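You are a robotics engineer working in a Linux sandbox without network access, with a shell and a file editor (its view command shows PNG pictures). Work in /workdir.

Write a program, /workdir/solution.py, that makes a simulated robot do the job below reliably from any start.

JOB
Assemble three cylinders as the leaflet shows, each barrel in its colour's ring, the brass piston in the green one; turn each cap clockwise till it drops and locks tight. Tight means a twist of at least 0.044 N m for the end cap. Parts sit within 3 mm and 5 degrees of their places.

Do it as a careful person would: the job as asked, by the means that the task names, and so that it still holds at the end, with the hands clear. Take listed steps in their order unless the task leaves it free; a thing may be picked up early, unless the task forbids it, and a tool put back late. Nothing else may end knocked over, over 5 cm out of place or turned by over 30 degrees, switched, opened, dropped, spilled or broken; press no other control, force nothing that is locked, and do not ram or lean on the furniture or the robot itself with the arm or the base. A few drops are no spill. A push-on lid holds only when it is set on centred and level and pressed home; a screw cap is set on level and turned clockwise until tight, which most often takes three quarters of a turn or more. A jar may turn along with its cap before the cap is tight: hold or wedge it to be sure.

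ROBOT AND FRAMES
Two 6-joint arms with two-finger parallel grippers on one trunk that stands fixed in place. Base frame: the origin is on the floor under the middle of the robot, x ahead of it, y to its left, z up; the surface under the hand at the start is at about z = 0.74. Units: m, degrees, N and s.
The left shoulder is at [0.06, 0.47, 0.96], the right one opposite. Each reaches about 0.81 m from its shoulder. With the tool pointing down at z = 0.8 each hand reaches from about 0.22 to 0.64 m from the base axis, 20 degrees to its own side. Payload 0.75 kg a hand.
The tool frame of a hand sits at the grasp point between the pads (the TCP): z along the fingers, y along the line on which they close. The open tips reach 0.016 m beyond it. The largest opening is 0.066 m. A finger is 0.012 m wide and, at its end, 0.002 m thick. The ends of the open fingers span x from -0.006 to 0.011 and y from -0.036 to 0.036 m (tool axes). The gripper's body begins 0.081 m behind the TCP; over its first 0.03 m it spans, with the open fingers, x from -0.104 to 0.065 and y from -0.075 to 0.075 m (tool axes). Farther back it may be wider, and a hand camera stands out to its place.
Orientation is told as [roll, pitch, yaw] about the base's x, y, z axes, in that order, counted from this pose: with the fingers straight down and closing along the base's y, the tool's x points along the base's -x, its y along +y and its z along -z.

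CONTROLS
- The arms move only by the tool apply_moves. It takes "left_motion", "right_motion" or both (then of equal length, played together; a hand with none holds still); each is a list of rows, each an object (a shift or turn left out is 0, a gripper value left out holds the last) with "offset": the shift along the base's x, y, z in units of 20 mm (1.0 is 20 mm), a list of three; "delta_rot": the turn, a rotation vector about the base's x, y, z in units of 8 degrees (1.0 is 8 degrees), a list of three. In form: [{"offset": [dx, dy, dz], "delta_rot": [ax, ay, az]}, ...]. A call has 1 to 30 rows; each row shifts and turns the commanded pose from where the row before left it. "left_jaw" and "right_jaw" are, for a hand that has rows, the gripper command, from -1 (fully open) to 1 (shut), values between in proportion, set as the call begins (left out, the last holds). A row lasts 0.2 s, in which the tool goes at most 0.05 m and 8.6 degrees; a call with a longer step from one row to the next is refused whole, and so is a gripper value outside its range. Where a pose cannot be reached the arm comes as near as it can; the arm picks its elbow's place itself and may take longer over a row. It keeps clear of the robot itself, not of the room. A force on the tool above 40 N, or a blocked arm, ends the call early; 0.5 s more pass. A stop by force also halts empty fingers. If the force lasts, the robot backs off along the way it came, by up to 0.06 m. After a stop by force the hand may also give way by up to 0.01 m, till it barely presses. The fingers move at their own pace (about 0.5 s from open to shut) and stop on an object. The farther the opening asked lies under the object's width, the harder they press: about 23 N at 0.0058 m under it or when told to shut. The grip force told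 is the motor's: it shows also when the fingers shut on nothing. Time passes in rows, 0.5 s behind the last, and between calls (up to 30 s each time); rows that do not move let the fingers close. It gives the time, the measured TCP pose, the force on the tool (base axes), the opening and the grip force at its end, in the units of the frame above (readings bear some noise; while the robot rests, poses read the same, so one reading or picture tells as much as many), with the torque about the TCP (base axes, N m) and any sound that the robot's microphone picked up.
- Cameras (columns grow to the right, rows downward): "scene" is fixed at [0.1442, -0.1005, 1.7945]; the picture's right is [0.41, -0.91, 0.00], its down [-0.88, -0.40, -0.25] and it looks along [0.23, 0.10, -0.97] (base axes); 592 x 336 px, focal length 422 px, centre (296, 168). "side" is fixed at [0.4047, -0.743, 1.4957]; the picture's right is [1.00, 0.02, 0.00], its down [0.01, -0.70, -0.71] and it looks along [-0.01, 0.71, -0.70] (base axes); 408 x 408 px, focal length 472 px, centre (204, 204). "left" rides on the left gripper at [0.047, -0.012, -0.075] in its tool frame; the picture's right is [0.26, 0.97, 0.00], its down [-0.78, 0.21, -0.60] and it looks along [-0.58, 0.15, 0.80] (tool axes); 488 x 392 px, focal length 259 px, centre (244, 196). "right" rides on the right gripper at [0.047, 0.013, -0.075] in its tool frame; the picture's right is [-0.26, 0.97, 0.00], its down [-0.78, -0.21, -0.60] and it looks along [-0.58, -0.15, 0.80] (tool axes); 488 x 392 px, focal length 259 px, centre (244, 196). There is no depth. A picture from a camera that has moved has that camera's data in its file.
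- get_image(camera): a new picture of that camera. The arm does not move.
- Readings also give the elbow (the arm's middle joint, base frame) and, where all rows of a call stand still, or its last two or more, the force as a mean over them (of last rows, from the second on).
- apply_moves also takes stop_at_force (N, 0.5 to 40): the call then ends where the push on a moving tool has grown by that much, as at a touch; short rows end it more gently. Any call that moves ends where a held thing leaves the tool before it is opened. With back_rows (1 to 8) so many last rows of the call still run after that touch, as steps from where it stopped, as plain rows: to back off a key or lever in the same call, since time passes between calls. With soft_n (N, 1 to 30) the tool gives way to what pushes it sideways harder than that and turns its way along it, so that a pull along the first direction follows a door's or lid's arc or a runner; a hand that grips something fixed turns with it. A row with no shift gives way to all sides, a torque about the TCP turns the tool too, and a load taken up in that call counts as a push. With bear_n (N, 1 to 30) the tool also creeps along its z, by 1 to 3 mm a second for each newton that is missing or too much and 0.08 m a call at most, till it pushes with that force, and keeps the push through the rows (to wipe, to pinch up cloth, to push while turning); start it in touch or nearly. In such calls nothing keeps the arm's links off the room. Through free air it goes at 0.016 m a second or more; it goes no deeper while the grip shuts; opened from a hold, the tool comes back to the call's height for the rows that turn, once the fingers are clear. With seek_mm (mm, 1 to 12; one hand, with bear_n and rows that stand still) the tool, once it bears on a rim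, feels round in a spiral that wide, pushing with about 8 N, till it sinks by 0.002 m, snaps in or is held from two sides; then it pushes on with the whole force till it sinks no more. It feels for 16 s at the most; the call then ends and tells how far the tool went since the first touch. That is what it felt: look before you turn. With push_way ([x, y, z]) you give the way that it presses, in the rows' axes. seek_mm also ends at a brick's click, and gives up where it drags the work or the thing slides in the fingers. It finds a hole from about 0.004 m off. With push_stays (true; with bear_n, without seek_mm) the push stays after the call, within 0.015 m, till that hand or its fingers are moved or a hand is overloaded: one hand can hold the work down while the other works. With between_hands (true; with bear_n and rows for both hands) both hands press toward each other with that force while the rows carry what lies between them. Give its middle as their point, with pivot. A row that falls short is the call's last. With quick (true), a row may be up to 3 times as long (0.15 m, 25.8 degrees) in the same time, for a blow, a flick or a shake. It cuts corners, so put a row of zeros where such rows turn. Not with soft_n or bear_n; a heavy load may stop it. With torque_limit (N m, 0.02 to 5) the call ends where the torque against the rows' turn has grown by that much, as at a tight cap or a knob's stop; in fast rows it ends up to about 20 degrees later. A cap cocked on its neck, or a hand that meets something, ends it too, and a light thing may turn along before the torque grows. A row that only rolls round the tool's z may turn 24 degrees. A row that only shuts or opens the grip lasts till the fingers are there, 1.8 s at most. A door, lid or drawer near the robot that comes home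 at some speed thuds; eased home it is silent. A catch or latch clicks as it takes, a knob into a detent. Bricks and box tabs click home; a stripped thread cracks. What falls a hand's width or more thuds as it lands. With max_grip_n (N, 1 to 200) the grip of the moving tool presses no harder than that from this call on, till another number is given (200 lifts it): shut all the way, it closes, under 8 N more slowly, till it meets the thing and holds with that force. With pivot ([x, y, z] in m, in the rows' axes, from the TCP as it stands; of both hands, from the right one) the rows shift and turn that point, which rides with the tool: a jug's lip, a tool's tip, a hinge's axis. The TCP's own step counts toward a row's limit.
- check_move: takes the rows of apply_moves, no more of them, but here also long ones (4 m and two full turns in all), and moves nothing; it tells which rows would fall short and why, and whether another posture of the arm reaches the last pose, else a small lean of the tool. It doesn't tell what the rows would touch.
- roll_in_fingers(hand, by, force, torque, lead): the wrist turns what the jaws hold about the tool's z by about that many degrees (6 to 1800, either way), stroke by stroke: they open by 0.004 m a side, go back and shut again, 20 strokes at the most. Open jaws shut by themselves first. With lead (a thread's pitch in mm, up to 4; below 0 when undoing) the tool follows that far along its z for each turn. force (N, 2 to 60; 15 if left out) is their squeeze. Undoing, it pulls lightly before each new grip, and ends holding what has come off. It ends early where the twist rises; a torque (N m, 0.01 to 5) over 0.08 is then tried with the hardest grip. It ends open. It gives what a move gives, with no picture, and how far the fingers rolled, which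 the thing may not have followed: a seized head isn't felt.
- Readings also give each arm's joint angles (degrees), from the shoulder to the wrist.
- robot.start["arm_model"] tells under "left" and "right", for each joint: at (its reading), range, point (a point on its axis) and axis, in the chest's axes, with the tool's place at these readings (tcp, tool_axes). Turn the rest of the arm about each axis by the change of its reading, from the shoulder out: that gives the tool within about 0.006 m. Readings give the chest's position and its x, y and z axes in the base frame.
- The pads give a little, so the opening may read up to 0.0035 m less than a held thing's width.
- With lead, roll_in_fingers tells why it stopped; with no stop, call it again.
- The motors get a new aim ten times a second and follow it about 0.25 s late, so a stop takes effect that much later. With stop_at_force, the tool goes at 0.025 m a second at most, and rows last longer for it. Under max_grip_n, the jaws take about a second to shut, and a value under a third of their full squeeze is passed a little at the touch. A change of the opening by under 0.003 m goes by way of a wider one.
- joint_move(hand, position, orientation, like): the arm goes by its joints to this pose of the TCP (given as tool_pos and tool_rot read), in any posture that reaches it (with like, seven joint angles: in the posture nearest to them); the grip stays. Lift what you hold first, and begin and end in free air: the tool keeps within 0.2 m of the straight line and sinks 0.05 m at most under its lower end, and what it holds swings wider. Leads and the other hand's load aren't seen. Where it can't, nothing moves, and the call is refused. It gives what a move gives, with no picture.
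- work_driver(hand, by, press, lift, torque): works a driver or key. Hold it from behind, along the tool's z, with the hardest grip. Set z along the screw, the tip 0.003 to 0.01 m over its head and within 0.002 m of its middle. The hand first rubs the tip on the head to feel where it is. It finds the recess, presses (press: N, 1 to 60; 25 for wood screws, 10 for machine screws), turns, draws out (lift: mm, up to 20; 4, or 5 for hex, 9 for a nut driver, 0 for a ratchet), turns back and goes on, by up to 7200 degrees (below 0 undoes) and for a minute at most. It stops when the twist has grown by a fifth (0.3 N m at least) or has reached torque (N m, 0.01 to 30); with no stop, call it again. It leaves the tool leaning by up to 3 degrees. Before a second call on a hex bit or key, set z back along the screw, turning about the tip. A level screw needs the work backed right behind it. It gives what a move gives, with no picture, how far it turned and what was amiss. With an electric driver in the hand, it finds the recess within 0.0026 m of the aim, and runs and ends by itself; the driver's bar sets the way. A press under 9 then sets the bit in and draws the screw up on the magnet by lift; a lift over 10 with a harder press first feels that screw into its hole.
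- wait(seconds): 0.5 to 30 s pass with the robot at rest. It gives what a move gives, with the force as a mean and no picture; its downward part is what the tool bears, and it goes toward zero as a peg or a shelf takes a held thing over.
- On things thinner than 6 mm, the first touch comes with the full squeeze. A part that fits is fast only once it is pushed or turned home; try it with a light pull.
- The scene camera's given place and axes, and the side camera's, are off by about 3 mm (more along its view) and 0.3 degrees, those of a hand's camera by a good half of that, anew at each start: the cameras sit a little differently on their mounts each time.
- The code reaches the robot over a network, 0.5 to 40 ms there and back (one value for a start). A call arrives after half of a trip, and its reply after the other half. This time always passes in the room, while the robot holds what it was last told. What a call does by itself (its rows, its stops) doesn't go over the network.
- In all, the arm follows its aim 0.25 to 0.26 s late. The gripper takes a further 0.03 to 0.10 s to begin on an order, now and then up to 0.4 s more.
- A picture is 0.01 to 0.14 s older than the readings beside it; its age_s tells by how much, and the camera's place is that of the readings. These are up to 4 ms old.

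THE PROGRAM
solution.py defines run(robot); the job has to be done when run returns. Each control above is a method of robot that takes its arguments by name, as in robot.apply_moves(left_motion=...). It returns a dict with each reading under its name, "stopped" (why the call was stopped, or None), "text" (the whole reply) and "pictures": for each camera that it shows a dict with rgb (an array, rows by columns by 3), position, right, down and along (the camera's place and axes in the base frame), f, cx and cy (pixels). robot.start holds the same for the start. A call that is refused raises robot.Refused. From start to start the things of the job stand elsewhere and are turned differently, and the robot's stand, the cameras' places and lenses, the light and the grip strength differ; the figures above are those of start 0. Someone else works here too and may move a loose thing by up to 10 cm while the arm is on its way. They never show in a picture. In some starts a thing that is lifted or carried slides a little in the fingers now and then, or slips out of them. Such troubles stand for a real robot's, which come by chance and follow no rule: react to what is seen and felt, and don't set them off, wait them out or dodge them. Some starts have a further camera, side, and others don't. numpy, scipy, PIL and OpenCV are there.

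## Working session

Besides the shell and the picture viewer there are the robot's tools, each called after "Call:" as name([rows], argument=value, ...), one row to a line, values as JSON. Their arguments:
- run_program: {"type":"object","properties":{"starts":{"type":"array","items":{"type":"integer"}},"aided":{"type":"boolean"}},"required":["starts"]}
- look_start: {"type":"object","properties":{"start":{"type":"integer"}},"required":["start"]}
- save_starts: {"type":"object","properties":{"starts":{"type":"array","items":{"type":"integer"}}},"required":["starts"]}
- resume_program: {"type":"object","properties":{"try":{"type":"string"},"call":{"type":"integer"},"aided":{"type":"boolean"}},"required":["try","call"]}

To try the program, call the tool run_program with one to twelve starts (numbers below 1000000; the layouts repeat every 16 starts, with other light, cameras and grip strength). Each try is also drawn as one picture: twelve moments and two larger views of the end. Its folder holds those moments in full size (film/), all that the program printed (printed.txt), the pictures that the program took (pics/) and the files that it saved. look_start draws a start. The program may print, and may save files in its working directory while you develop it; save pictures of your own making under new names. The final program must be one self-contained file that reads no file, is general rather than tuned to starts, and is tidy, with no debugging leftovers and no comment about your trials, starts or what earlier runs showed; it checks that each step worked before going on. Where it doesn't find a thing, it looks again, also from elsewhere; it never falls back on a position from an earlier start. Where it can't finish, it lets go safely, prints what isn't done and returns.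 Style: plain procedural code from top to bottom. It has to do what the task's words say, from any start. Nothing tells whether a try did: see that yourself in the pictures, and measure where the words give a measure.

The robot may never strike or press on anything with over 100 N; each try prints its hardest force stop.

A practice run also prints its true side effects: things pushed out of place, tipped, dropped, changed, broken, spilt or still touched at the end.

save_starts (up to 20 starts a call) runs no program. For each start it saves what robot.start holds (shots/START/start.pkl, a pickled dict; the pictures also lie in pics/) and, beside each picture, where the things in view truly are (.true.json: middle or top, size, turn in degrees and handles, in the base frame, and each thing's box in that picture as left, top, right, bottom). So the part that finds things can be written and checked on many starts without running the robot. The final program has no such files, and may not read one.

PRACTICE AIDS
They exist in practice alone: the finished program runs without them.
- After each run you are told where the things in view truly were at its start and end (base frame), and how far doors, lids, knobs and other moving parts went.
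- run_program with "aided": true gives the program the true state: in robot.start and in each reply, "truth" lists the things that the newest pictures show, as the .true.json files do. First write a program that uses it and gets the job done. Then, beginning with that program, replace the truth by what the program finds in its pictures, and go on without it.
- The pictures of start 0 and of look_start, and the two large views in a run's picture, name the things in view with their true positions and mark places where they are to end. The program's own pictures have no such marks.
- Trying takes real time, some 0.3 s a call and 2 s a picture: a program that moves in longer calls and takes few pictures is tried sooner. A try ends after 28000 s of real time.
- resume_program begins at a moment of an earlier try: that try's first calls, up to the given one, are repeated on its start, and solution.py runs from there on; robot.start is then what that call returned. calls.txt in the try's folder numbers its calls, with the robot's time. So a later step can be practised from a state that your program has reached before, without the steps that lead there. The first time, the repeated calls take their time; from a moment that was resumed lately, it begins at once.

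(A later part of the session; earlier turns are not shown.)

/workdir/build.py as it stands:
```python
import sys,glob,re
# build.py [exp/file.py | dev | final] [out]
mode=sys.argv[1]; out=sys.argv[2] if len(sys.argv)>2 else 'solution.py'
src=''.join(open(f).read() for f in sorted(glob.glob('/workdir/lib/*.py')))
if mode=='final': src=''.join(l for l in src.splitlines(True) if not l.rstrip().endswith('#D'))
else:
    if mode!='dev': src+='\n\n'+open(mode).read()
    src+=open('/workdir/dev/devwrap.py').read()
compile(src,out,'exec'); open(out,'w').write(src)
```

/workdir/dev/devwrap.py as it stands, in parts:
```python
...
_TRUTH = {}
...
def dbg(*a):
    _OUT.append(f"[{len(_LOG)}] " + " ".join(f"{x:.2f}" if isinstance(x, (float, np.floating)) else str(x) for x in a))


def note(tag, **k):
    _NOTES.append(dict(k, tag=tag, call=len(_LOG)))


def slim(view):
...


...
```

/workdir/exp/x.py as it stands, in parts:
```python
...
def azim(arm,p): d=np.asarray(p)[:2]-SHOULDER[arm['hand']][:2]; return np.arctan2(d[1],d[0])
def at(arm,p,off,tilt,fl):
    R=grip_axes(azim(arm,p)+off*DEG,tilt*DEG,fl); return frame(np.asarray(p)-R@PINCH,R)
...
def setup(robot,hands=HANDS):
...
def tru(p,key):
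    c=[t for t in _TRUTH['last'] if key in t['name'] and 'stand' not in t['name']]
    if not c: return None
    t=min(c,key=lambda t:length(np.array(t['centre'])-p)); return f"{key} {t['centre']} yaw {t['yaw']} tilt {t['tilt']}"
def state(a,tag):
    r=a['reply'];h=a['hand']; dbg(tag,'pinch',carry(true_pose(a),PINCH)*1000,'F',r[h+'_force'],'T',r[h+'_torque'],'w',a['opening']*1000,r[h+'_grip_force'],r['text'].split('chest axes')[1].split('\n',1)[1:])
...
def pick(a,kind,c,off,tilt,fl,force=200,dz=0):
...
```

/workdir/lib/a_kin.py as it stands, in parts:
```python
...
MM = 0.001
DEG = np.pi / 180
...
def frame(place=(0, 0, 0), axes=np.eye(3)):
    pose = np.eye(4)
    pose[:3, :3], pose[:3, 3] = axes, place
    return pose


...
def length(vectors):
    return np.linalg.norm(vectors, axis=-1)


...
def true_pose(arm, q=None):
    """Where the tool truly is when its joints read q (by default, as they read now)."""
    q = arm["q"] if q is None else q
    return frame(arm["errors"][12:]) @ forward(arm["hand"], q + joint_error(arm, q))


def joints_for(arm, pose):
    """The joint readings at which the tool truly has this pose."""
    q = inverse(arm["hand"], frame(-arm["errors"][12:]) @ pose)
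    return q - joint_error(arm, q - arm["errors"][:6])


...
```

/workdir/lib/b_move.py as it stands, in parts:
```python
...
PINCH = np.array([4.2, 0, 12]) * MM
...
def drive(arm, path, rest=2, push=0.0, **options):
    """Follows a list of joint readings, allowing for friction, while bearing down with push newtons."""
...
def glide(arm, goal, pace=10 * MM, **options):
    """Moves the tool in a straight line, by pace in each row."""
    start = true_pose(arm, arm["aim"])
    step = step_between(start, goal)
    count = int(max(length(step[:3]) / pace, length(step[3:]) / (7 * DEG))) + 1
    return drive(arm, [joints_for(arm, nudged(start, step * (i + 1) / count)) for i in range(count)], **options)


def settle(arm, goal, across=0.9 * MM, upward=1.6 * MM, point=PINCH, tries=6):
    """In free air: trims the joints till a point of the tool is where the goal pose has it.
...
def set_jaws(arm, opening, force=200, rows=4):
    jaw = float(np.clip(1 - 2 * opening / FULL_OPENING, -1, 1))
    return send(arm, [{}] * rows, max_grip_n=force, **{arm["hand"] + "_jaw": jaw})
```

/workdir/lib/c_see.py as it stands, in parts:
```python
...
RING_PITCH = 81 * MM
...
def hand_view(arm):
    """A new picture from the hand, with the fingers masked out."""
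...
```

```bash
cd /workdir && cat exp/e2.py; echo ------; diff exp/e2.py exp/x.py; echo -----; cat dev/devwrap.py dev/L.py dev/show.py dev/ed.py
```

```text
def grip_axes(yaw, tilt, flipped):
    return rot_z(yaw) @ rot_y(np.pi - tilt) @ rot_z(np.pi * flipped)
def azim(arm,p): d=np.asarray(p)[:2]-SHOULDER[arm['hand']][:2]; return np.arctan2(d[1],d[0])
def at(arm,p,off,tilt,fl):
    R=grip_axes(azim(arm,p)+off*DEG,tilt*DEG,fl); return frame(np.asarray(p)-R@PINCH,R)
def swing(arm,goal):
    a,b=arm['aim'],joints_for(arm,goal); za,zb=true_pose(arm,a)[2,3],goal[2,3]
    n=len(rows_between(arm['hand'],a,b)); path=[]
    for t in np.arange(1,n+1)/n:
        P=true_pose(arm,a+(b-a)*t); P[2,3]=za+(zb-za)*t; path.append(joints_for(arm,P))
    ok=drive(arm,path); note_lag(arm); return ok
def sight(arm,jig,first=False):
    v=hand_view(arm); g=find_jig(v) if first else jig
    if g is None: dbg('no jig'); return
    g=sweep(v,SHAPES['jig'],g,8*MM)
    seen,share,info=fit_shape(v,SHAPES['jig'],g,(20,20,20,5,5,5),reaches=(8,6,4,3,2,2))
    dbg(arm['hand'],'sight',share,step_between(jig,seen)/np.repeat([MM,DEG],3))
    if share>.5: learn_errors(arm,v,jig,seen,info)
def setup(robot,hands=HANDS):
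    arms={h:new_arm(robot,h) for h in HANDS}
    for h,a in arms.items():
        q=a['q']; t=a['reply']['time_s']; hold_here(a); dbg('hold',(a['q']-q)/DEG,a['reply']['time_s']-t,a['reply']['text'][:200].split('time_s')[0]); note_lag(a)
        swing(a,frame((0.3,SHOULDER[h][1],1.02),grip_axes(0,0,0)))
    r=robot.get_image(camera='scene'); pic=r['pictures']['scene']; truth=list(r['truth'])
    for t in robot.get_image(camera='side')['truth']:
        if not any(t['centre']==u['centre'] for u in truth): truth.append(t)
    jig=find_jig(make_view(pic,camera_pose(pic))); dbg('jig',jig[:3,3]*1000,jig[1,0]/DEG)
    for h in hands:
        a=arms[h]; s=1 if h=='right' else -1
        for i,(d,off,tilt,fl) in enumerate([((-.1,-.06,.16),-25,5,0),((-.04,-.08,.09),10,15,0),((-.05,-.06,.07),-50,25,0),((0,-.04,.13),-40,35,1),((0,-.06,.07),-25,25,1)]):
            g=at(a,jig[:3,3]+np.array(d)*(1,s,1),off*s,tilt,fl)
            if not in_range(joints_for(a,g)): dbg('skip',i); continue
            swing(a,g)
            if i==0:
                m=a['mount']; dbg('cam',calibrate_camera(a),step_between(m,a['mount'])*1000)
            sight(a,jig,i<2)
        dbg('errors',a['errors'][:12]/DEG,a['errors'][12:]*1000)
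        glide(a,raised(true_pose(a),.08),pace=.03)
        if h!=hands[-1]: swing(a,at(a,(0.35,SHOULDER[h][1]*.8,.95),-25*s,20,1))
    return arms,jig,truth
TIPS=np.array([(10,0,16.4),(-1.2,0,16.6)])*MM
GRIP={'barrel':(14,40,25),'piston':(13.5,7.5,22),'spring':(8.5,15,16),'cap':(5.2,40,8)}
def tru(p,key):
    c=[t for t in _TRUTH['last'] if key in t['name'] and 'stand' not in t['name']]
    if not c: return None
    t=min(c,key=lambda t:length(np.array(t['centre'])-p)); return f"{key} {t['centre']} yaw {t['yaw']} tilt {t['tilt']}"
def state(a,tag):
    r=a['reply'];h=a['hand']; dbg(tag,'pinch',carry(true_pose(a),PINCH)*1000,'F',r[h+'_force'],'T',r[h+'_torque'],'w',a['opening']*1000,r[h+'_grip_force'],r['text'].split('chest axes')[1].split('\n',1)[1:])
def over(a,g,z=.86):
    P=true_pose(a); glide(a,raised(P,max(0,z-P[2,3])),pace=.02); swing(a,raised(g,z-g[2,3])); glide(a,g); note_lag(a)
def held(a,kind,v):
    p,s=locate(dict(v,camera=a['mount']),kind,a['held'],2*MM,(3,1,3,1,5,1))
    dbg(' held',s,step_between(a['held'],p)/np.repeat([MM,DEG],3),'lean',lean(v['tool']@p)/DEG,tru(v['tool'][:3,3],kind.split()[-1])); a['held']=p
    note('held',view=slim(v),fits=[(kind,v['tool']@p)])
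def pick(a,kind,c,off,tilt,fl,force=200,dz=0):
    tip,w,H=GRIP[kind.split()[-1]]; P=frame(c); R=at(a,c,off,tilt,fl)[:3,:3]
    goal=lambda:frame(P[:3,3]+(0,0,(tip+dz)*MM+((PINCH-TIPS)@R[2]).max())-R@PINCH,R)
    set_jaws(a,min(w+16,54)*MM)
    over(a,raised(goal(),.04))
    for up in(.04,(H-tip+6)*MM):
        if up<.04: glide(a,raised(goal(),up))
        v=hand_view(a); p,s=locate(v,kind,P,12*MM if up==.04 else 3*MM,(5,5,1,.4,.4,.01)); dbg('pick',kind,s,step_between(P,p)[:3]*1000); P=frame(p[:3,3]); note('pick',view=slim(v),fits=[(kind,p)])
    n=len(_LOG); settle(a,raised(goal(),up),upward=3*MM); glide(a,goal(),pace=3*MM); ok=settle(a,goal(),upward=(.6 if kind=='cap' else 1.3)*MM,tries=10)
    dbg(' at grip',ok,len(_LOG)-n,step_between(goal(),true_pose(a))/np.repeat([MM,DEG],3))
    set_jaws(a,0,force,rows=8); state(a,' closed')
    a['held']=invert(true_pose(a))@P; a['held'][1,3]=0
    glide(a,raised(goal(),.035)); note_lag(a); held(a,kind,hand_view(a))
def put(a,kind,jig,ring,mouth,depth,off,tilt,fl,others,release=True,cant=0,aside=0):
    seat=carry(jig,(0,ring*RING_PITCH,mouth*MM)); R=at(a,seat,off,tilt,fl)[:3,:3]
    def goal():
        ax=R@a['held'][:3,2]; Q=Rotation.from_rotvec(np.cross(ax,(0,0,1))).as_matrix()@R
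        return frame(seat-Q@a['held'][:3,3],Q)
    over(a,raised(goal(),.025))
    for up in(.025,.009):
        if up<.02: glide(a,raised(goal(),up),pace=5*MM)
        v=hand_view(a); held(a,kind,v); B=[(SHAPES[k],p) for k,p in others]+[(SHAPES[kind],v['tool']@a['held'])]
        J,s,info=fit_shape(v,SHAPES['jig'],sweep(v,SHAPES['jig'],jig,3*MM,B),(2,2,1,.3,.3,.3),B)
        new=carry(J,(0,ring*RING_PITCH,mouth*MM)); dbg(' jig',s,(new-seat)*1000); seat=new; fits=[('jig',J)]
        if others:
            k=others[0][0]; b,s,_=fit_shape(v,SHAPES[k],J@frame((0,ring*RING_PITCH,0)),(.5,.5,.1,.05,.05,.01),B[-1:]); new=carry(b,(0,0,mouth*MM)); dbg(' barrel',s,(new-seat)*1000); seat=new; fits.append((k,b))
        note('put',view=slim(v),fits=fits)
    pt=a['held'][:3,3]; where=lambda:(carry(true_pose(a),pt)-seat)*1000
    A=rot_z(azim(a,seat)); where=lambda:(carry(true_pose(a),pt)-seat)@A*1000
    def g(x,y,z,c): return frame(seat+A@(x,y,z)*MM,A@rot_y(-c*DEG)@A.T)@frame(-seat)@goal()
    o=1.3*(cant>0)
    n=len(_LOG); glide(a,g(o,aside,5,cant)); settle(a,g(o,aside,4.5,cant),across=.7*MM,upward=2*MM,point=pt); dbg(' above',len(_LOG)-n,where())
    glide(a,g(o,aside,-1,cant),pace=1.5*MM); dbg(' down',where(),a['reply'][a['hand']+'_force'])
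    for x,z in((0,-2),(-1,-3),(-2,-3)):
        glide(a,g(x,aside,z,cant),push=1); dbg(' slide',x,where(),a['reply'][a['hand']+'_force'])
    glide(a,g(0,0,-4,0),pace=1*MM,push=1); dbg(' level',where())
    glide(a,g(0,0,-depth,0),pace=2*MM,push=1); dbg(' deep',where())
    state(a,' in'); v=hand_view(a); held(a,kind,v)
    if release:
        set_jaws(a,(GRIP[kind.split()[-1]][1]+5)*MM); glide(a,raised(goal(),.03)); note_lag(a); v=hand_view(a); dbg(' result',tru(seat,kind.split()[-1])); note('result',view=slim(v),fits=[],at=seat)
    return seat
------
95a96,119
> def yawof(p,key): return min([t for t in _TRUTH['last'] if key in t['name'] and 'stand' not in t['name']],key=lambda t:length(np.array(t['centre'])-p))['yaw']
> def run(robot):
>     arms,jig,truth=setup(robot,['right']); a=arms['right']
>     pick(a,'white barrel',(.385,.062,.74),-25,25,1); s=put(a,'white barrel',jig,-1,7.8,7.8,-25,25,1,[])
>     O=[('white barrel',jig@frame((0,-RING_PITCH,0)))]
>     pick(a,'red piston',(.328,-.087,.74),-25,15,1); put(a,'red piston',jig,-1,23.4,10,-25,15,1,O,cant=10,aside=1)
>     pick(a,'spring',(.560,-.184,.74),-25,15,1,8); put(a,'spring',jig,-1,23.4,6,-25,15,1,O,cant=0)
>     by=yawof(s,'barrel')
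>     pick(a,'cap',(.395,-.221,.76),0,8,0); cy=yawof(true_pose(a)[:3,3],'cap')
>     off=(by-10-cy+(azim(a,(.395,-.221))-azim(a,s))/DEG+20)%120-20; dbg('off',off)
>     seat=put(a,'cap',jig,-1,25,5,off,8,0,O,False,cant=6)
>     def turn(deg,push):
>         P=true_pose(a,a['aim']); c=carry(P,a['held'][:3,3])
>         drive(a,[joints_for(a,frame(c)@frame(axes=rot_z(-t*DEG))@frame(-c)@P) for t in np.linspace(0,deg,4)[1:]],push=push)
>     for i in range(14):
>         turn(8,3 if i<10 else 3+(i-9)*4); state(a,'turn %d'%(8*i+8)); v=hand_view(a); dbg('     ',tru(seat,'cap'),tru(seat,'barrel')); note('turn',view=slim(v),fits=[],at=seat)
>     def series(n,deg,push):
>         for i in range(n):
>             turn(deg,push); state(a,'turn %g'%push); v=hand_view(a); dbg('     ',tru(seat,'cap'),tru(seat,'barrel'),(yawof(seat,'cap')-yawof(seat,'barrel'))%120); note('turn',view=slim(v),fits=[],at=seat)
>     series(6,8,3)
>     turn(0,0); set_jaws(a,.054); P=true_pose(a); note_lag(a); turn(-150,0); c=carry(P,a['held'][:3,3]); settle(a,frame(c)@frame(axes=rot_z(150*DEG))@frame(-c)@P,upward=.7*MM); set_jaws(a,0,rows=6); state(a,'regrip')
>     series(8,8,3); series(4,8,12); series(4,8,25)
>     turn(0,0);set_jaws(a,.054); glide(a,raised(true_pose(a),.06)); hand_view(a)
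> REPLAY=('011_start0',176)
-----


# ================================================================ development only
import pickle as _pk, time as _time, traceback as _tb
np.set_printoptions(precision=2, suppress=True, linewidth=200)
_LOG = []
_NOTES = []
_TRUTH = {}
_OUT = []


def dbg(*a):
    _OUT.append(f"[{len(_LOG)}] " + " ".join(f"{x:.2f}" if isinstance(x, (float, np.floating)) else str(x) for x in a))


def note(tag, **k):
    _NOTES.append(dict(k, tag=tag, call=len(_LOG)))


def slim(view):
    return {k: view[k] for k in ("camera", "tool", "q", "f", "middle", "call", "opening") if k in view}


class _Proxy:
    def __init__(s, r):
        s._r = r; s.start = r.start; s.Refused = r.Refused
        s._old = []
        if "REPLAY" in globals():
            import glob, os
            d = "/workdir/runs/" + REPLAY[0]; D = _pk.load(open(d + "/log.pkl", "rb")); s.start = D["start"]; s._old = D["log"][:REPLAY[1]]
            s._pics = sorted((f for f in glob.glob(d + "/pics/*.png") if "/000_" not in f), key=lambda f: int(os.path.basename(f).split("_")[0]))
        _TRUTH["last"] = s.start.get("truth")

    def __getattr__(s, n):
        f = getattr(s._r, n)

        def g(**k):
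            try:
                if len(_LOG) < len(s._old):
                    m, _, r = s._old[len(_LOG)]; assert m == n, ("replay differs", len(_LOG), m, n)
                    if isinstance(r, str): raise s.Refused(r)
                    for p in r["pictures"].values(): p["rgb"] = cv2.imread(s._pics.pop(0))[:, :, ::-1].copy()
                else: r = f(**k)
            except s._r.Refused as e:
                _LOG.append((n, k, str(e))); dbg("REFUSED", n, e); raise
            c = dict(r)
            c["pictures"] = {a: {x: y for x, y in p.items() if x != "rgb"} for a, p in (r.get("pictures") or {}).items()}
            _LOG.append((n, k, c))
            if r.get("truth"): _TRUTH["last"] = r["truth"]
            if r.get("stopped"): dbg("STOPPED", r["stopped"])
            if r.get("sound"): dbg("SOUND", r["sound"])
            return r
        return g


_run = run


def run(robot):
    t = _time.time()
    try:
        _run(_Proxy(robot))
    except Exception:
        dbg(_tb.format_exc()); print(_tb.format_exc()[-600:])
    finally:
        _pk.dump(dict(start=robot.start, log=_LOG, notes=_NOTES), open("log.pkl", "wb"))
        open("dbg.txt", "w").write("\n".join(_OUT) + "\n")
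        print("calls", len(_LOG), "real", round(_time.time() - t), "cpu", round(_time.process_time()))
import glob,pickle,sys,os
exec(''.join(open(f).read() for f in sorted(glob.glob('/workdir/lib/*.py'))))
np.set_printoptions(precision=2,suppress=True,linewidth=220)
U=np.repeat([MM,DEG],3)
def dbg(*a): print(*[f"{x:.2f}" if isinstance(x,(float,np.floating)) else x for x in a])
def note(*a,**k): pass
def slim(v): return None
def rundir(r): return r if os.path.isdir(r) else glob.glob(f'/workdir/runs/{r}')[0]
def load(r): return pickle.load(open(rundir(r)+'/log.pkl','rb'))
_PF={}
def picfile(r,call):
    if r not in _PF:
        F=sorted((f for f in glob.glob(rundir(r)+'/pics/*.png') if '/000_' not in f),key=lambda f:int(os.path.basename(f).split('_')[0]))
        _PF[r]=dict(zip([i+1 for i,l in enumerate(load(r)['log']) if l[0]=='get_image'][::-1],F[::-1]))
    return _PF[r][call]
def rgb(r,call): return cv2.imread(picfile(r,call))[:,:,::-1].copy()
def mask_fingers(view,opening):
    for side, corners in itertools.product((-1, 1), (FINGER_CORNERS, KNUCKLE_CORNERS)):
        pixels = project(view, carry(view['tool'], on_finger(corners, side, opening) * MM))
        hull = cv2.convexHull(np.round(pixels).astype(np.int32))
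        cv2.fillConvexPoly(view["clear"], hull, 0); cv2.polylines(view["clear"], [hull], True, 0, 7)
def noteview(r,n):
    s=n['view']; im=rgb(r,s.get('call',n['call'])); v=make_view(dict(rgb=im,f=s['f'],cx=s['middle'][0]+.5,cy=s['middle'][1]+.5),s['camera']); v.update(s,rgb=im)
    if 'tool' in s: mask_fingers(v,s.get('opening',n.get('opening')))
    return v
def trace(D,h):
    out=[];P=None
    for i,(n,k,r) in enumerate(D['log']):
        if isinstance(r,str): continue
        if n=='joint_move' and k['hand']==h: P=frame(k['position'],Rotation.from_euler('xyz',k['orientation'],degrees=True).as_matrix()@rot_y(np.pi)); path=[inverse(h,P)]
        elif n=='apply_moves' and h+'_motion' in k and P is not None:
            path=[]
            for w in k[h+'_motion']:
                P=nudged(P,np.r_[np.array(w.get('offset',[0,0,0]))*.02,np.array(w.get('delta_rot',[0,0,0]))*8*DEG]); path.append(inverse(h,P))
        else: continue
        a={'hand':h}; take_readings(a,r); out.append(dict(i=i+1,path=np.array(path),c=path[-1],q=a['q'],r=r,k=k,tau=jacobian(a['q']).T@np.r_[r[h+'_force'],r[h+'_torque']]))
    return out
def crop(v,centre,half,size=300,pts=(),text='',gamma=1):
    u=project(v,np.asarray(centre)); s=size/2/half
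    M=np.array([[s,0,size/2-s*u[0]],[0,s,size/2-s*u[1]]])
    im=cv2.warpAffine((255*(v.get('rgb',v['image'])[:,:,::-1]/255.)**gamma).astype(np.uint8),M,(size,size),flags=cv2.INTER_CUBIC)
    for P,col in zip(pts,[(255,0,255),(255,255,0),(0,255,255),(0,0,255)]):
        for p in P@M[:,:2].T+M[:,2]: cv2.circle(im,(int(p[0]*16),int(p[1]*16)),12,col,-1,cv2.LINE_AA,4)
    cv2.putText(im,text,(3,13),0,.42,(0,255,255),1); return im
def sheet(ims,cols,out='/workdir/v/a.png'):
    ims=list(ims)+[ims[0]*0]*(-len(ims)%cols); cv2.imwrite(out,np.vstack([np.hstack(ims[i:i+cols]) for i in range(0,len(ims),cols)]))
from L import *
# show.py run [from to] [half] [tags]
r=sys.argv[1]; lo,hi=(int(sys.argv[2]),int(sys.argv[3])) if len(sys.argv)>3 else (0,1e9); half=int(sys.argv[4]) if len(sys.argv)>4 else 80; tags=sys.argv[5:]
by={}
for n in load(r)['notes']:
    if 'view' in n and lo<=n['view']['call']<=hi and (not tags or n['tag'] in tags): by.setdefault(n['view']['call'],[]).append(n)
ims=[]
for c,ns in by.items():
    v=noteview(r,ns[0]); F=[f for n in ns for f in n.get('fits',[])]
    at=ns[0].get('at'); at=carry(F[0][1],(0,0,.01)) if at is None else at
    pts=[project(v,carry(p,COIL[::2])) if k=='spring' else visible_edges(v,SHAPES[k],p,[(SHAPES[j],q) for j,q in F if j!=k])[1][::2] for k,p in F]
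    ims.append(crop(v,at,half,int(os.environ.get('S',250)),pts if not os.environ.get('RAW') else [],f"{c} {ns[0]['tag']}",gamma=.75))
print(len(ims)); sheet(ims[:36],min(6,len(ims)))
def sub(f,a,b,n=1):
    f=f if '/' in f else __import__('glob').glob(f'/workdir/lib/{f}*.py')[0]
    s=open(f).read(); assert s.count(a)>=1,('missing',a[:70]); assert n!=1 or s.count(a)==1,('many',a[:70]); open(f,'w').write(s.replace(a,b))
def func(f,name,new):
    import re
    f=__import__('glob').glob(f'/workdir/lib/{f}*.py')[0]; s=open(f).read()
    m=re.search(r'^def %s\(.*?(?=\n\n\n|\Z)'%name,s,re.S|re.M); assert m,name
    e=m.end(); t=new.strip('\n')
    s=s[:m.start()]+t+(s[e:] or '\n') if t else s[:m.start()-3]+(s[e:] or '\n')
    open(f,'w').write(s)
```

```bash
cd /workdir && ls runs runs/012_start0 runs/011_start0 v start0/pics; cat runs/012_start0/dbg.txt | cut -c1-250 | sed -n '70,200p'
```

```text
runs:
002_start0
003_start0
004_start0
004_start3
004_start5
004_start9
005_start0
006_start0
007_start0
007_start5
008_start0
009_start0
010_start0
011_start0
012_start0

runs/011_start0:
calls.txt
dbg.txt
film
film.png
log.pkl
pics
printed.txt
solution.py

runs/012_start0:
calls.txt
dbg.txt
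film
film.png
log.pkl
pics
printed.txt
solution.py

start0/pics:
000_left.json
000_left.png
000_right.json
000_right.png
000_scene.json
000_scene.png
000_side.json
000_side.png

v:
a.png
b.png
scene0.png
scene1.png
top_scene.png
top_side.png
[113]  held 0.40 [  1.66   0.39   0.57 -24.14   0.53 112.46] lean 4.36 spring [0.471, -0.159, 0.778] yaw -40.0 tilt 2
[116]  result spring [0.47, -0.161, 0.769] yaw -42.0 tilt 0
[121] pick cap 0.86 [-1.94 -1.19  0.99]
[123] pick cap 0.84 [-0.14 -0.24  0.14]
[128]  at grip True 5 [-0.52 -0.01 -0.6  -0.24  0.2  -0.03]
[129]  closed pinch [ 392.59 -222.38  771.21] F [1.4, 1.0, 0.1] T [0.01, -0.05, 0.03] w 38.80 23.70 []
[131]  held 0.73 [-0.27 -0.14  0.71  0.01 -0.37 -0.  ] lean 0.65 cap [0.398, -0.223, 0.797] yaw -102.0 tilt 0
[131] off 17.15
[135]  held 0.73 [ 0.1   0.01 -0.13 -0.04  0.17  0.01] lean 0.26 cap [0.473, -0.159, 0.808] yaw -84.0 tilt 0
[135]  jig 0.82 [-0.17  0.17  0.43]
[135]  barrel 0.76 [-0.54  0.06  0.  ]
[137]  held 0.75 [-0.09 -0.05  0.13  0.06 -0.24 -0.01] lean 0.44 cap [0.47, -0.16, 0.791] yaw -84.0 tilt 0
[137]  jig 0.78 [0.39 0.05 0.24]
[137]  barrel 0.69 [-0.62  0.05 -0.  ]
[141]  above 4 [ 1.78 -0.27  4.95]
[142]  down [2.83 0.57 2.36] [-3.0, -2.5, 1.3]
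[143]  slide 0 [2.75 0.63 2.36] [1.5, 1.3, -0.3]
[144]  slide -1 [1.72 0.65 1.65] [2.8, 1.7, -0.4]
[145]  slide -2 [1.27 0.88 0.75] [3.2, 2.6, -1.5]
[146]  level [1.44 1.63 0.53]
[147]  deep [3.01 1.51 0.45]
[147]  in pinch [ 465.95 -156.1   790.85] F [-0.5, -0.1, 3.5] T [-0.04, 0.08, 0.01] w 38.80 23.20 []
[148]  held 0.74 [ 0.16  0.02 -0.06 -0.1   1.78  0.02] lean 0.71 cap [0.471, -0.157, 0.783] yaw -84.0 tilt 1
[149] turn 8 pinch [ 464.91 -156.77  790.21] F [1.6, 1.7, 5.2] T [-0.02, 0.14, 0.0] w 38.80 22.40 []
[150]       cap [0.47, -0.157, 0.783] yaw -92.0 tilt 0 barrel [0.47, -0.16, 0.766] yaw 44.0 tilt 0
[151] turn 16 pinch [ 465.21 -156.29  790.47] F [2.0, 1.2, 5.0] T [-0.02, 0.14, 0.06] w 38.80 22.40 []
[152]       cap [0.47, -0.157, 0.783] yaw -100.0 tilt 0 barrel [0.47, -0.16, 0.766] yaw 44.0 tilt 0
[153] turn 24 pinch [ 464.83 -156.08  790.62] F [-3.4, -2.1, 4.3] T [0.08, 0.04, 0.04] w 38.80 23.10 []
[154]       cap [0.47, -0.157, 0.783] yaw -108.0 tilt 0 barrel [0.47, -0.16, 0.766] yaw 43.0 tilt 0
[155] turn 32 pinch [ 465.33 -155.91  790.57] F [-1.7, -2.5, 4.7] T [0.05, 0.0, 0.03] w 38.80 23.10 []
[156]       cap [0.47, -0.157, 0.783] yaw -116.0 tilt 0 barrel [0.47, -0.16, 0.766] yaw 42.0 tilt 0
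[157] turn 40 pinch [ 465.25 -155.91  790.41] F [-3.6, -2.8, 4.7] T [0.1, 0.0, 0.04] w 38.80 23.10 []
[158]       cap [0.47, -0.157, 0.783] yaw -124.0 tilt 1 barrel [0.47, -0.16, 0.766] yaw 41.0 tilt 0
[159] turn 48 pinch [ 464.83 -155.54  790.44] F [-2.8, -2.9, 6.1] T [0.05, 0.09, 0.05] w 38.80 23.10 []
[160]       cap [0.47, -0.157, 0.783] yaw -132.0 tilt 1 barrel [0.47, -0.159, 0.767] yaw 37.0 tilt 1
[161] turn 56 pinch [ 464.59 -156.08  790.26] F [-4.0, -3.4, 4.9] T [0.09, 0.0, 0.04] w 38.80 22.80 []
[162]       cap [0.47, -0.157, 0.783] yaw -140.0 tilt 1 barrel [0.47, -0.16, 0.766] yaw 34.0 tilt 0
[163] turn 64 pinch [ 465.6  -155.58  790.39] F [-0.9, -1.3, 5.4] T [0.04, 0.01, 0.01] w 38.80 22.50 []
[164]       cap [0.471, -0.157, 0.783] yaw -148.0 tilt 1 barrel [0.47, -0.159, 0.767] yaw 33.0 tilt 1
[165] turn 72 pinch [ 465.41 -155.66  790.25] F [-3.8, -3.0, 5.2] T [0.12, -0.04, 0.08] w 38.80 23.50 []
[166]       cap [0.471, -0.157, 0.783] yaw -156.0 tilt 1 barrel [0.47, -0.159, 0.766] yaw 32.0 tilt 0
[167] turn 80 pinch [ 465.75 -155.85  790.37] F [-0.5, -2.3, 5.3] T [0.07, 0.03, 0.01] w 38.80 23.00 []
[168]       cap [0.471, -0.157, 0.783] yaw -164.0 tilt 1 barrel [0.47, -0.16, 0.766] yaw 30.0 tilt 0
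[169] turn 88 pinch [ 465.6  -155.88  790.11] F [-2.1, -2.5, 11.6] T [0.11, -0.01, 0.04] w 38.80 23.20 []
[170]       cap [0.471, -0.158, 0.782] yaw -172.0 tilt 1 barrel [0.47, -0.16, 0.767] yaw 29.0 tilt 0
[171] turn 96 pinch [ 465.18 -156.83  788.16] F [-1.8, -2.6, 14.1] T [0.05, -0.03, 0.12] w 39.00 23.20 []
[172]       cap [0.47, -0.158, 0.782] yaw -179.0 tilt 4 barrel [0.47, -0.16, 0.766] yaw 26.0 tilt 0
[173] turn 104 pinch [ 465.65 -157.19  787.45] F [-1.8, -3.3, 17.8] T [0.03, 0.12, 0.06] w 39.00 23.30 []
[174]       cap [0.47, -0.159, 0.782] yaw 173.0 tilt 4 barrel [0.47, -0.16, 0.766] yaw 22.0 tilt 0
[175] turn 112 pinch [ 464.92 -158.01  783.29] F [-1.0, 0.2, 15.3] T [-0.03, 0.09, 0.07] w 39.30 22.70 []
[176]       cap [0.47, -0.16, 0.779] yaw 166.0 tilt 0 barrel [0.47, -0.16, 0.766] yaw 18.0 tilt 0
[177] turn 3 pinch [ 465.28 -157.93  783.78] F [-0.5, -0.4, 0.1] T [-0.04, 0.04, 0.04] w 39.00 22.90 []
[178]       cap [0.47, -0.16, 0.78] yaw 158.0 tilt 0 barrel [0.47, -0.16, 0.767] yaw 10.0 tilt 0 28.00
[179] turn 3 pinch [ 464.86 -158.39  784.03] F [-3.6, -2.8, -0.6] T [0.04, -0.12, 0.01] w 39.00 22.90 []
[180]       cap [0.469, -0.16, 0.78] yaw 150.0 tilt 0 barrel [0.469, -0.16, 0.767] yaw 2.0 tilt 0 28.00
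[181] turn 3 pinch [ 465.46 -157.88  783.7 ] F [-0.8, -1.1, 1.4] T [-0.04, -0.02, 0.05] w 39.00 23.00 []
[182]       cap [0.47, -0.16, 0.78] yaw 142.0 tilt 0 barrel [0.47, -0.16, 0.767] yaw -6.0 tilt 0 28.00
[183] turn 3 pinch [ 465.12 -158.3   783.78] F [-3.0, -2.9, 0.3] T [0.0, -0.06, 0.06] w 39.00 23.40 []
[184]       cap [0.47, -0.16, 0.78] yaw 134.0 tilt 0 barrel [0.47, -0.16, 0.767] yaw -14.0 tilt 0 28.00
[185] turn 3 pinch [ 465.13 -157.9   783.69] F [-2.4, -2.3, 0.1] T [0.01, -0.09, 0.06] w 39.00 22.40 []
[186]       cap [0.47, -0.16, 0.78] yaw 126.0 tilt 0 barrel [0.469, -0.16, 0.767] yaw -22.0 tilt 0 28.00
[187] turn 3 pinch [ 465.4  -157.65  783.59] F [-0.5, -1.6, 1.6] T [-0.1, 0.03, 0.01] w 39.00 23.50 []
[188]       cap [0.47, -0.16, 0.78] yaw 118.0 tilt 0 barrel [0.47, -0.16, 0.767] yaw -30.0 tilt 0 28.00
[193] regrip pinch [ 464.76 -159.27  784.25] F [1.8, 1.8, 0.2] T [0.03, -0.04, -0.04] w 38.90 22.80 []
[194] turn 3 pinch [ 464.92 -159.48  784.5 ] F [-1.1, -0.9, 1.1] T [0.04, -0.04, 0.04] w 38.90 23.30 []
[195]       cap [0.469, -0.161, 0.78] yaw 109.0 tilt 1 barrel [0.47, -0.161, 0.767] yaw -38.0 tilt 1 27.00
[196] turn 3 pinch [ 464.66 -159.12  784.55] F [0.0, -1.3, -0.4] T [-0.02, -0.06, 0.07] w 38.90 22.90 []
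[197]       cap [0.469, -0.16, 0.78] yaw 101.0 tilt 1 barrel [0.469, -0.16, 0.767] yaw -46.0 tilt 1 27.00
[198] turn 3 pinch [ 464.74 -159.4   784.69] F [-0.6, -1.4, 0.5] T [0.07, -0.07, 0.04] w 38.90 22.70 []
[199]       cap [0.469, -0.161, 0.78] yaw 93.0 tilt 1 barrel [0.469, -0.161, 0.767] yaw -54.0 tilt 1 27.00
[200] turn 3 pinch [ 464.7  -159.15  785.13] F [-1.2, -2.0, -0.2] T [0.05, -0.15, 0.08] w 38.90 22.90 []
[201]       cap [0.469, -0.16, 0.781] yaw 86.0 tilt 1 barrel [0.469, -0.16, 0.768] yaw -62.0 tilt 1 28.00
[202] turn 3 pinch [ 464.67 -159.13  785.15] F [-3.4, -2.6, 0.3] T [0.07, -0.06, 0.04] w 38.90 22.60 []
[203]       cap [0.469, -0.16, 0.781] yaw 78.0 tilt 1 barrel [0.469, -0.16, 0.768] yaw -70.0 tilt 1 28.00
[204] turn 3 pinch [ 464.59 -159.08  785.29] F [-1.4, -2.8, -0.2] T [0.1, -0.07, 0.05] w 38.90 23.10 []
[205]       cap [0.469, -0.16, 0.781] yaw 70.0 tilt 1 barrel [0.469, -0.16, 0.768] yaw -78.0 tilt 1 28.00
[206] turn 3 pinch [ 464.5  -158.54  784.72] F [-1.7, -2.5, 0.1] T [0.02, -0.11, 0.0] w 38.90 22.70 []
[207]       cap [0.469, -0.16, 0.78] yaw 61.0 tilt 1 barrel [0.469, -0.16, 0.767] yaw -86.0 tilt 1 27.00
[208] turn 3 pinch [ 464.72 -158.74  784.35] F [-2.8, -2.9, 0.3] T [0.06, -0.04, 0.03] w 38.90 23.20 []
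[209]       cap [0.469, -0.16, 0.78] yaw 53.0 tilt 1 barrel [0.469, -0.16, 0.767] yaw -94.0 tilt 1 27.00
[210] turn 12 pinch [ 465.06 -158.69  783.8 ] F [-2.4, -3.0, 10.4] T [0.15, -0.03, 0.07] w 38.90 23.10 []
[211]       cap [0.469, -0.16, 0.779] yaw 45.0 tilt 0 barrel [0.469, -0.16, 0.766] yaw -102.0 tilt 0 27.00
[212] turn 12 pinch [ 465.04 -158.58  783.65] F [-2.3, -2.5, 11.3] T [0.12, -0.02, 0.08] w 38.90 23.30 []
[213]       cap [0.469, -0.16, 0.779] yaw 38.0 tilt 0 barrel [0.469, -0.16, 0.766] yaw -110.0 tilt 0 28.00
[214] turn 12 pinch [ 465.  -158.5  783.7] F [-1.5, -2.2, 10.2] T [0.1, -0.09, 0.06] w 38.90 22.60 []
[215]       cap [0.47, -0.16, 0.779] yaw 29.0 tilt 0 barrel [0.47, -0.16, 0.766] yaw -118.0 tilt 0 27.00
[216] turn 12 pinch [ 464.75 -158.52  783.44] F [-1.3, -2.5, 9.6] T [0.12, -0.14, 0.08] w 38.90 23.00 []
[217]       cap [0.469, -0.16, 0.779] yaw 21.0 tilt 0 barrel [0.469, -0.16, 0.766] yaw -126.0 tilt 0 27.00
[218] turn 25 pinch [ 465.06 -158.94  779.7 ] F [-0.2, -0.8, 19.0] T [0.16, -0.07, 0.1] w 38.90 23.00 []
[219]       cap [0.469, -0.16, 0.779] yaw 18.0 tilt 0 barrel [0.469, -0.16, 0.766] yaw -129.0 tilt 0 27.00
[220] turn 25 pinch [ 465.23 -159.01  779.67] F [1.1, 0.5, 20.6] T [-0.01, 0.01, 0.12] w 38.90 22.70 []
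[221]       cap [0.469, -0.16, 0.779] yaw 10.0 tilt 0 barrel [0.469, -0.16, 0.766] yaw -137.0 tilt 0 27.00
[222] turn 25 pinch [ 465.35 -159.    779.46] F [1.9, 0.6, 20.1] T [-0.04, 0.0, 0.07] w 38.90 23.10 []
[223]       cap [0.469, -0.16, 0.779] yaw 2.0 tilt 0 barrel [0.469, -0.16, 0.766] yaw -145.0 tilt 0 27.00
[224] turn 25 pinch [ 465.4  -159.16  779.45] F [-1.7, -2.3, 19.7] T [0.04, 0.02, 0.12] w 38.90 23.10 []
[225]       cap [0.47, -0.16, 0.779] yaw -6.0 tilt 0 barrel [0.47, -0.16, 0.766] yaw -153.0 tilt 0 27.00
```

View /workdir/start0/pics/000_side.png

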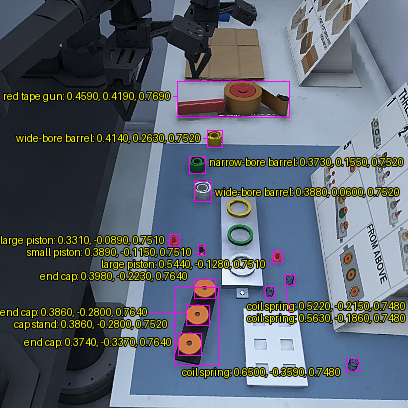

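```bash
cd /workdir && cp exp/e2.py exp/x.py && cat >> exp/x.py <<'EOF'
def yawof(p,key): return min([t for t in _TRUTH['last'] if key in t['name'] and 'stand' not in t['name']],key=lambda t:length(np.array(t['centre'])-p))['yaw']
def run(robot):
    arms,jig,truth=setup(robot,['right']); a=arms['right']
    pick(a,'white barrel',(.385,.062,.74),-25,25,1); s=put(a,'white barrel',jig,-1,7.8,7.8,-25,25,1,[])
    O=[('white barrel',jig@frame((0,-RING_PITCH,0)))]
    pick(a,'red piston',(.328,-.087,.74),-25,15,1); put(a,'red piston',jig,-1,23.4,10,-25,15,1,O,cant=10,aside=1)
    pick(a,'spring',(.560,-.184,.74),-25,15,1,8); put(a,'spring',jig,-1,23.4,6,-25,15,1,O,cant=0)
    by=yawof(s,'barrel')
    pick(a,'cap',(.395,-.221,.76),0,8,0); cy=yawof(true_pose(a)[:3,3],'cap')
    off=(by-10-cy+(azim(a,(.395,-.221))-azim(a,s))/DEG+20)%120-20; dbg('off',off)
    seat=put(a,'cap',jig,-1,25,5,off,8,0,O,False,cant=6)
    def G(off,tip,tilt=0):
        R=at(a,seat,off,tilt,0)[:3,:3]; return frame(seat+(0,0,tip*MM+((PINCH-TIPS)@R[2]).max())-R@PINCH,R)
    def rep(tag):
        state(a,tag); v=hand_view(a); note('turn',view=slim(v),fits=[],at=seat)
        try: dbg('     ',tru(seat,'cap'),tru(seat,'barrel'),(yawof(seat,'cap')-yawof(seat,'barrel'))%120)
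        except Exception: pass
    def spin(o0,o1,tip,push=0,step=8):
        drive(a,[joints_for(a,G(o,tip)) for o in np.linspace(o0,o1,int(abs(o1-o0)/step)+2)[1:]],push=push)
#PART2
    set_jaws(a,.052); glide(a,G(off,8)); rep('open')
    o=off
    for k in range(3):
        if k: spin(o,o+(90 if k==1 else -90),-2.5); o+=(90 if k==1 else -90)
        else: glide(a,G(o,-2.5),pace=3*MM)
        settle(a,G(o,-2.5),upward=1*MM); set_jaws(a,0,8,rows=7); rep('pinch'); set_jaws(a,.052); rep('open')
    glide(a,G(o,14)); set_jaws(a,.028); spin(o,150,14); o=150; settle(a,G(o,12)); glide(a,G(o,4),pace=2*MM); rep('touch')
    for push in (5,5,5,10,10,10,20,20,20,20,20,30,30,30,30,30):
        spin(o,o-15,4,push,step=5); o-=15; rep('turn %d'%push)
    glide(a,G(o,40)); rep('end')
REPLAY=('011_start0',148)
EOF
python3 build.py exp/x.py
```

```text
(no output)
```

Call:
resume_program(try="011_start0", call=148, aided=true)

```text
start 0: the program ran to its end; ended at 258 s after 68 calls; force stops 0; side effects: w cap yellow is still touched; picture: runs/013_start0/film.png
truly, at the start (base frame, m): wide-bore barrel middle [0.414, 0.263, 0.752], turned 66.0 degrees; large piston middle [0.331, -0.089, 0.751], turned -131.0 degrees; coil spring middle [0.522, -0.215, 0.748], turned 28.0 degrees; narrow-bore barrel middle [0.373, 0.155, 0.752], turned 6.0 degrees; small piston middle [0.389, -0.115, 0.751], turned -68.0 degrees; coil spring middle [0.65, -0.359, 0.748], turned 99.0 degrees; wide-bore barrel middle [0.388, 0.06, 0.752], turned 67.0 degrees; large piston middle [0.544, -0.128, 0.751], turned 85.0 degrees; coil spring middle [0.563, -0.186, 0.748], turned -47.0 degrees; end cap middle [0.398, -0.223, 0.764], turned -102.0 degrees; end cap middle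 [0.386, -0.28, 0.764], turned -67.0 degrees; end cap middle [0.374, -0.337, 0.764], turned -32.0 degrees; red tape gun middle [0.459, 0.419, 0.769], turned 10.0 degrees; cap stand middle [0.386, -0.28, 0.752], turned -102.0 degrees
truly, at the end (base frame, m): wide-bore barrel middle [0.414, 0.263, 0.752], turned 66.0 degrees; large piston middle [0.47, -0.16, 0.767], turned 55.0 degrees; coil spring middle [0.522, -0.215, 0.748], turned 28.0 degrees; narrow-bore barrel middle [0.373, 0.155, 0.752], turned 6.0 degrees; small piston middle [0.389, -0.115, 0.751], turned -68.0 degrees; coil spring middle [0.65, -0.359, 0.748], turned 99.0 degrees; wide-bore barrel middle [0.47, -0.161, 0.766], turned -109.0 degrees; large piston middle [0.544, -0.128, 0.751], turned 85.0 degrees; coil spring middle [0.469, -0.158, 0.769], turned 98.0 degrees; end cap middle [0.473, -0.166, 0.819], turned 165.0 degrees; end cap middle [0.385, -0.28, 0.764], turned -66.0 degrees; end cap middle [0.374, -0.337, 0.764], turned -31.0 degrees; cap stand middle [0.385, -0.28, 0.752], turned -101.0 degrees; small parts tray middle [0.52, -0.325, 0.744], turned -90.0 degrees; leaflet middle [0.735, -0.088, 0.873], turned -92.0 degrees; red tape gun middle [0.459, 0.419, 0.769], turned 10.0 degrees
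truly, parts that move: brown carton back bottom flap turns from 90 (shut) to 0 (open) degrees: 0 at the start, 0 to 0 on the way, 0 at the end; brown carton right wall turns from 90 (shut) to 0 (open) degrees: 2 at the start, 2 to 2 on the way, 2 at the end; brown carton back wall turns from 90 (shut) to 0 (open) degrees: 178 at the start, 178 to 178 on the way, 178 at the end
calls 216 real 51 cpu 3
```

```bash
cd /workdir && awk -F'[][]' '$2>=147' runs/013_start0/dbg.txt | cut -c1-200
```

```text
[147]  deep [3.01 1.51 0.45]
[147]  in pinch [ 465.95 -156.1   790.85] F [-0.5, -0.1, 3.5] T [-0.04, 0.08, 0.01] w 38.80 23.20 []
[148]  held 0.74 [ 0.16  0.02 -0.06 -0.1   1.78  0.02] lean 0.71 cap [0.471, -0.157, 0.783] yaw -84.0 tilt 1
[150] open pinch [ 465.68 -157.91  794.36] F [-3.4, -3.5, -0.4] T [0.06, -0.01, 0.06] w 51.60 0.00 []
[151]       cap [0.471, -0.158, 0.782] yaw -83.0 tilt 6 barrel [0.47, -0.16, 0.766] yaw 44.0 tilt 0 113.00
[159] pinch pinch [ 463.68 -160.17  781.25] F [0.0, -1.5, 0.1] T [0.04, -0.05, -0.01] w 39.60 6.40 []
[160]       cap [0.471, -0.158, 0.783] yaw -83.0 tilt 5 barrel [0.469, -0.16, 0.767] yaw 44.0 tilt 0 113.00
[161] open pinch [ 464.03 -158.58  781.36] F [3.3, 2.9, -1.5] T [-0.03, 0.03, -0.01] w 51.60 0.00 []
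[162]       cap [0.471, -0.159, 0.782] yaw -83.0 tilt 5 barrel [0.47, -0.16, 0.766] yaw 44.0 tilt 0 113.00
[165] pinch pinch [ 464.26 -159.11  782.78] F [2.1, 2.0, -0.2] T [0.0, -0.04, 0.01] w 39.20 6.80 []
[166]       cap [0.47, -0.16, 0.783] yaw -83.0 tilt 7 barrel [0.469, -0.161, 0.767] yaw 43.0 tilt 2 114.00
[167] open pinch [ 464.25 -159.12  783.  ] F [4.0, 1.4, -0.8] T [0.05, -0.02, -0.02] w 52.30 0.00 []
[168]       cap [0.471, -0.159, 0.783] yaw -84.0 tilt 6 barrel [0.47, -0.16, 0.766] yaw 43.0 tilt 0 113.00
[173] pinch pinch [ 464.87 -158.86  780.39] F [-3.3, -3.3, 0.4] T [0.02, -0.07, -0.05] w 39.30 7.00 []
[174]       cap [0.471, -0.158, 0.783] yaw -84.0 tilt 6 barrel [0.469, -0.16, 0.767] yaw 44.0 tilt 0 112.00
[175] open pinch [ 465.56 -158.4   780.07] F [1.0, 0.4, 0.2] T [-0.06, -0.02, -0.02] w 51.70 0.10 []
[176]       cap [0.471, -0.159, 0.782] yaw -84.0 tilt 6 barrel [0.469, -0.16, 0.766] yaw 44.0 tilt 0 112.00
[181] touch pinch [ 465.9  -157.94  793.16] F [-3.7, -2.0, 0.7] T [-0.07, 0.02, -0.05] w 38.40 22.90 []
[182]       cap [0.463, -0.16, 0.783] yaw 40.0 tilt 7 barrel [0.47, -0.16, 0.766] yaw 44.0 tilt 0 116.00
[183] turn 5 pinch [ 464.81 -158.2   791.7 ] F [-3.7, -2.4, 5.3] T [0.08, -0.01, 0.03] w 38.40 23.30 []
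[184]       cap [0.462, -0.158, 0.783] yaw 25.0 tilt 6 barrel [0.469, -0.16, 0.766] yaw 39.0 tilt 0 106.00
[185] turn 5 pinch [ 464.33 -157.83  792.01] F [-2.5, -2.3, 5.0] T [0.02, -0.04, 0.05] w 38.40 23.00 []
[186]       cap [0.462, -0.157, 0.783] yaw 11.0 tilt 6 barrel [0.469, -0.16, 0.766] yaw 29.0 tilt 0 102.00
[187] turn 5 pinch [ 464.45 -158.13  791.99] F [-4.0, -3.3, 5.2] T [0.05, -0.03, 0.05] w 38.40 22.70 []
[188]       cap [0.463, -0.155, 0.783] yaw -5.0 tilt 6 barrel [0.47, -0.16, 0.766] yaw 17.0 tilt 0 98.00
[189] turn 10 pinch [ 464.6  -157.79  791.73] F [-1.0, -1.8, 10.6] T [-0.04, 0.05, 0.01] w 38.40 23.10 []
[190]       cap [0.464, -0.153, 0.783] yaw -19.0 tilt 6 barrel [0.47, -0.16, 0.766] yaw 5.0 tilt 0 96.00
[191] turn 10 pinch [ 464.09 -157.93  791.64] F [-0.1, -1.2, 9.3] T [-0.01, 0.05, 0.01] w 38.40 22.70 []
[192]       cap [0.466, -0.152, 0.783] yaw -34.0 tilt 6 barrel [0.469, -0.16, 0.766] yaw -6.0 tilt 0 92.00
[193] turn 10 pinch [ 464.51 -158.03  791.73] F [-2.1, -2.1, 9.9] T [-0.02, 0.03, 0.03] w 38.40 22.60 []
[194]       cap [0.468, -0.152, 0.783] yaw -49.0 tilt 6 barrel [0.469, -0.16, 0.766] yaw -17.0 tilt 0 88.00
[195] turn 20 pinch [ 464.43 -158.14  788.65] F [-0.3, -1.0, 17.3] T [0.02, 0.0, 0.04] w 38.40 23.10 []
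[196]       cap [0.469, -0.152, 0.782] yaw -61.0 tilt 6 barrel [0.469, -0.16, 0.766] yaw -24.0 tilt 0 83.00
[197] turn 20 pinch [ 464.11 -158.22  788.16] F [-2.9, -1.2, 17.7] T [0.04, -0.08, 0.08] w 38.20 22.80 []
[198]       cap [0.471, -0.153, 0.782] yaw -76.0 tilt 6 barrel [0.469, -0.16, 0.766] yaw -32.0 tilt 0 76.00
[199] turn 20 pinch [ 464.31 -157.59  787.97] F [-2.0, -0.8, 17.4] T [0.05, -0.06, 0.05] w 38.20 23.00 []
[200]       cap [0.473, -0.153, 0.783] yaw -91.0 tilt 6 barrel [0.469, -0.16, 0.766] yaw -42.0 tilt 0 71.00
[201] turn 20 pinch [ 464.22 -158.03  787.97] F [-2.5, -1.4, 16.3] T [0.08, -0.08, 0.04] w 38.20 22.90 []
[202]       cap [0.474, -0.155, 0.783] yaw -106.0 tilt 5 barrel [0.469, -0.16, 0.766] yaw -52.0 tilt 0 66.00
[203] turn 20 pinch [ 463.39 -157.99  787.87] F [1.2, 1.3, 15.9] T [0.09, 0.05, 0.07] w 38.20 23.50 []
[204]       cap [0.474, -0.156, 0.782] yaw -121.0 tilt 5 barrel [0.469, -0.16, 0.766] yaw -60.0 tilt 0 59.00
[205] turn 30 pinch [ 463.   -158.12  786.47] F [2.3, 1.5, 20.9] T [0.02, -0.04, 0.04] w 38.20 23.40 []
[206]       cap [0.475, -0.158, 0.782] yaw -135.0 tilt 6 barrel [0.469, -0.16, 0.766] yaw -68.0 tilt 0 53.00
[207] turn 30 pinch [ 462.8  -158.12  786.18] F [2.9, 2.8, 19.4] T [0.11, -0.03, 0.06] w 38.20 23.30 []
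[208]       cap [0.475, -0.16, 0.782] yaw -150.0 tilt 5 barrel [0.469, -0.16, 0.766] yaw -76.0 tilt 0 46.00
[209] turn 30 pinch [ 463.19 -157.88  785.96] F [3.5, 2.4, 20.4] T [0.1, 0.03, 0.07] w 38.20 22.50 []
[210]       cap [0.475, -0.162, 0.782] yaw -165.0 tilt 4 barrel [0.469, -0.16, 0.766] yaw -86.0 tilt 0 41.00
[211] turn 30 pinch [ 463.54 -157.72  786.07] F [3.3, 3.8, 19.3] T [0.05, -0.13, 0.04] w 38.20 23.20 []
[212]       cap [0.474, -0.163, 0.782] yaw -180.0 tilt 4 barrel [0.47, -0.161, 0.766] yaw -98.0 tilt 0 38.00
[213] turn 30 pinch [ 463.6  -157.66  785.95] F [2.1, 2.0, 17.8] T [0.16, -0.15, 0.07] w 38.20 22.90 []
[214]       cap [0.473, -0.165, 0.782] yaw 165.0 tilt 4 barrel [0.47, -0.161, 0.766] yaw -109.0 tilt 0 34.00
[215] end pinch [ 463.52 -158.85  823.23] F [-0.1, -0.1, -2.8] T [0.01, -0.01, 0.03] w 38.20 22.90 []
[216]       cap [0.473, -0.166, 0.819] yaw 165.0 tilt 4 barrel [0.47, -0.161, 0.766] yaw -109.0 tilt 0 34.00
```

```bash
cd /workdir && rm -f v/a.png; cd dev && RAW=1 S=300 python3 show.py 013_start0 148 184 90
```

```text
10
```

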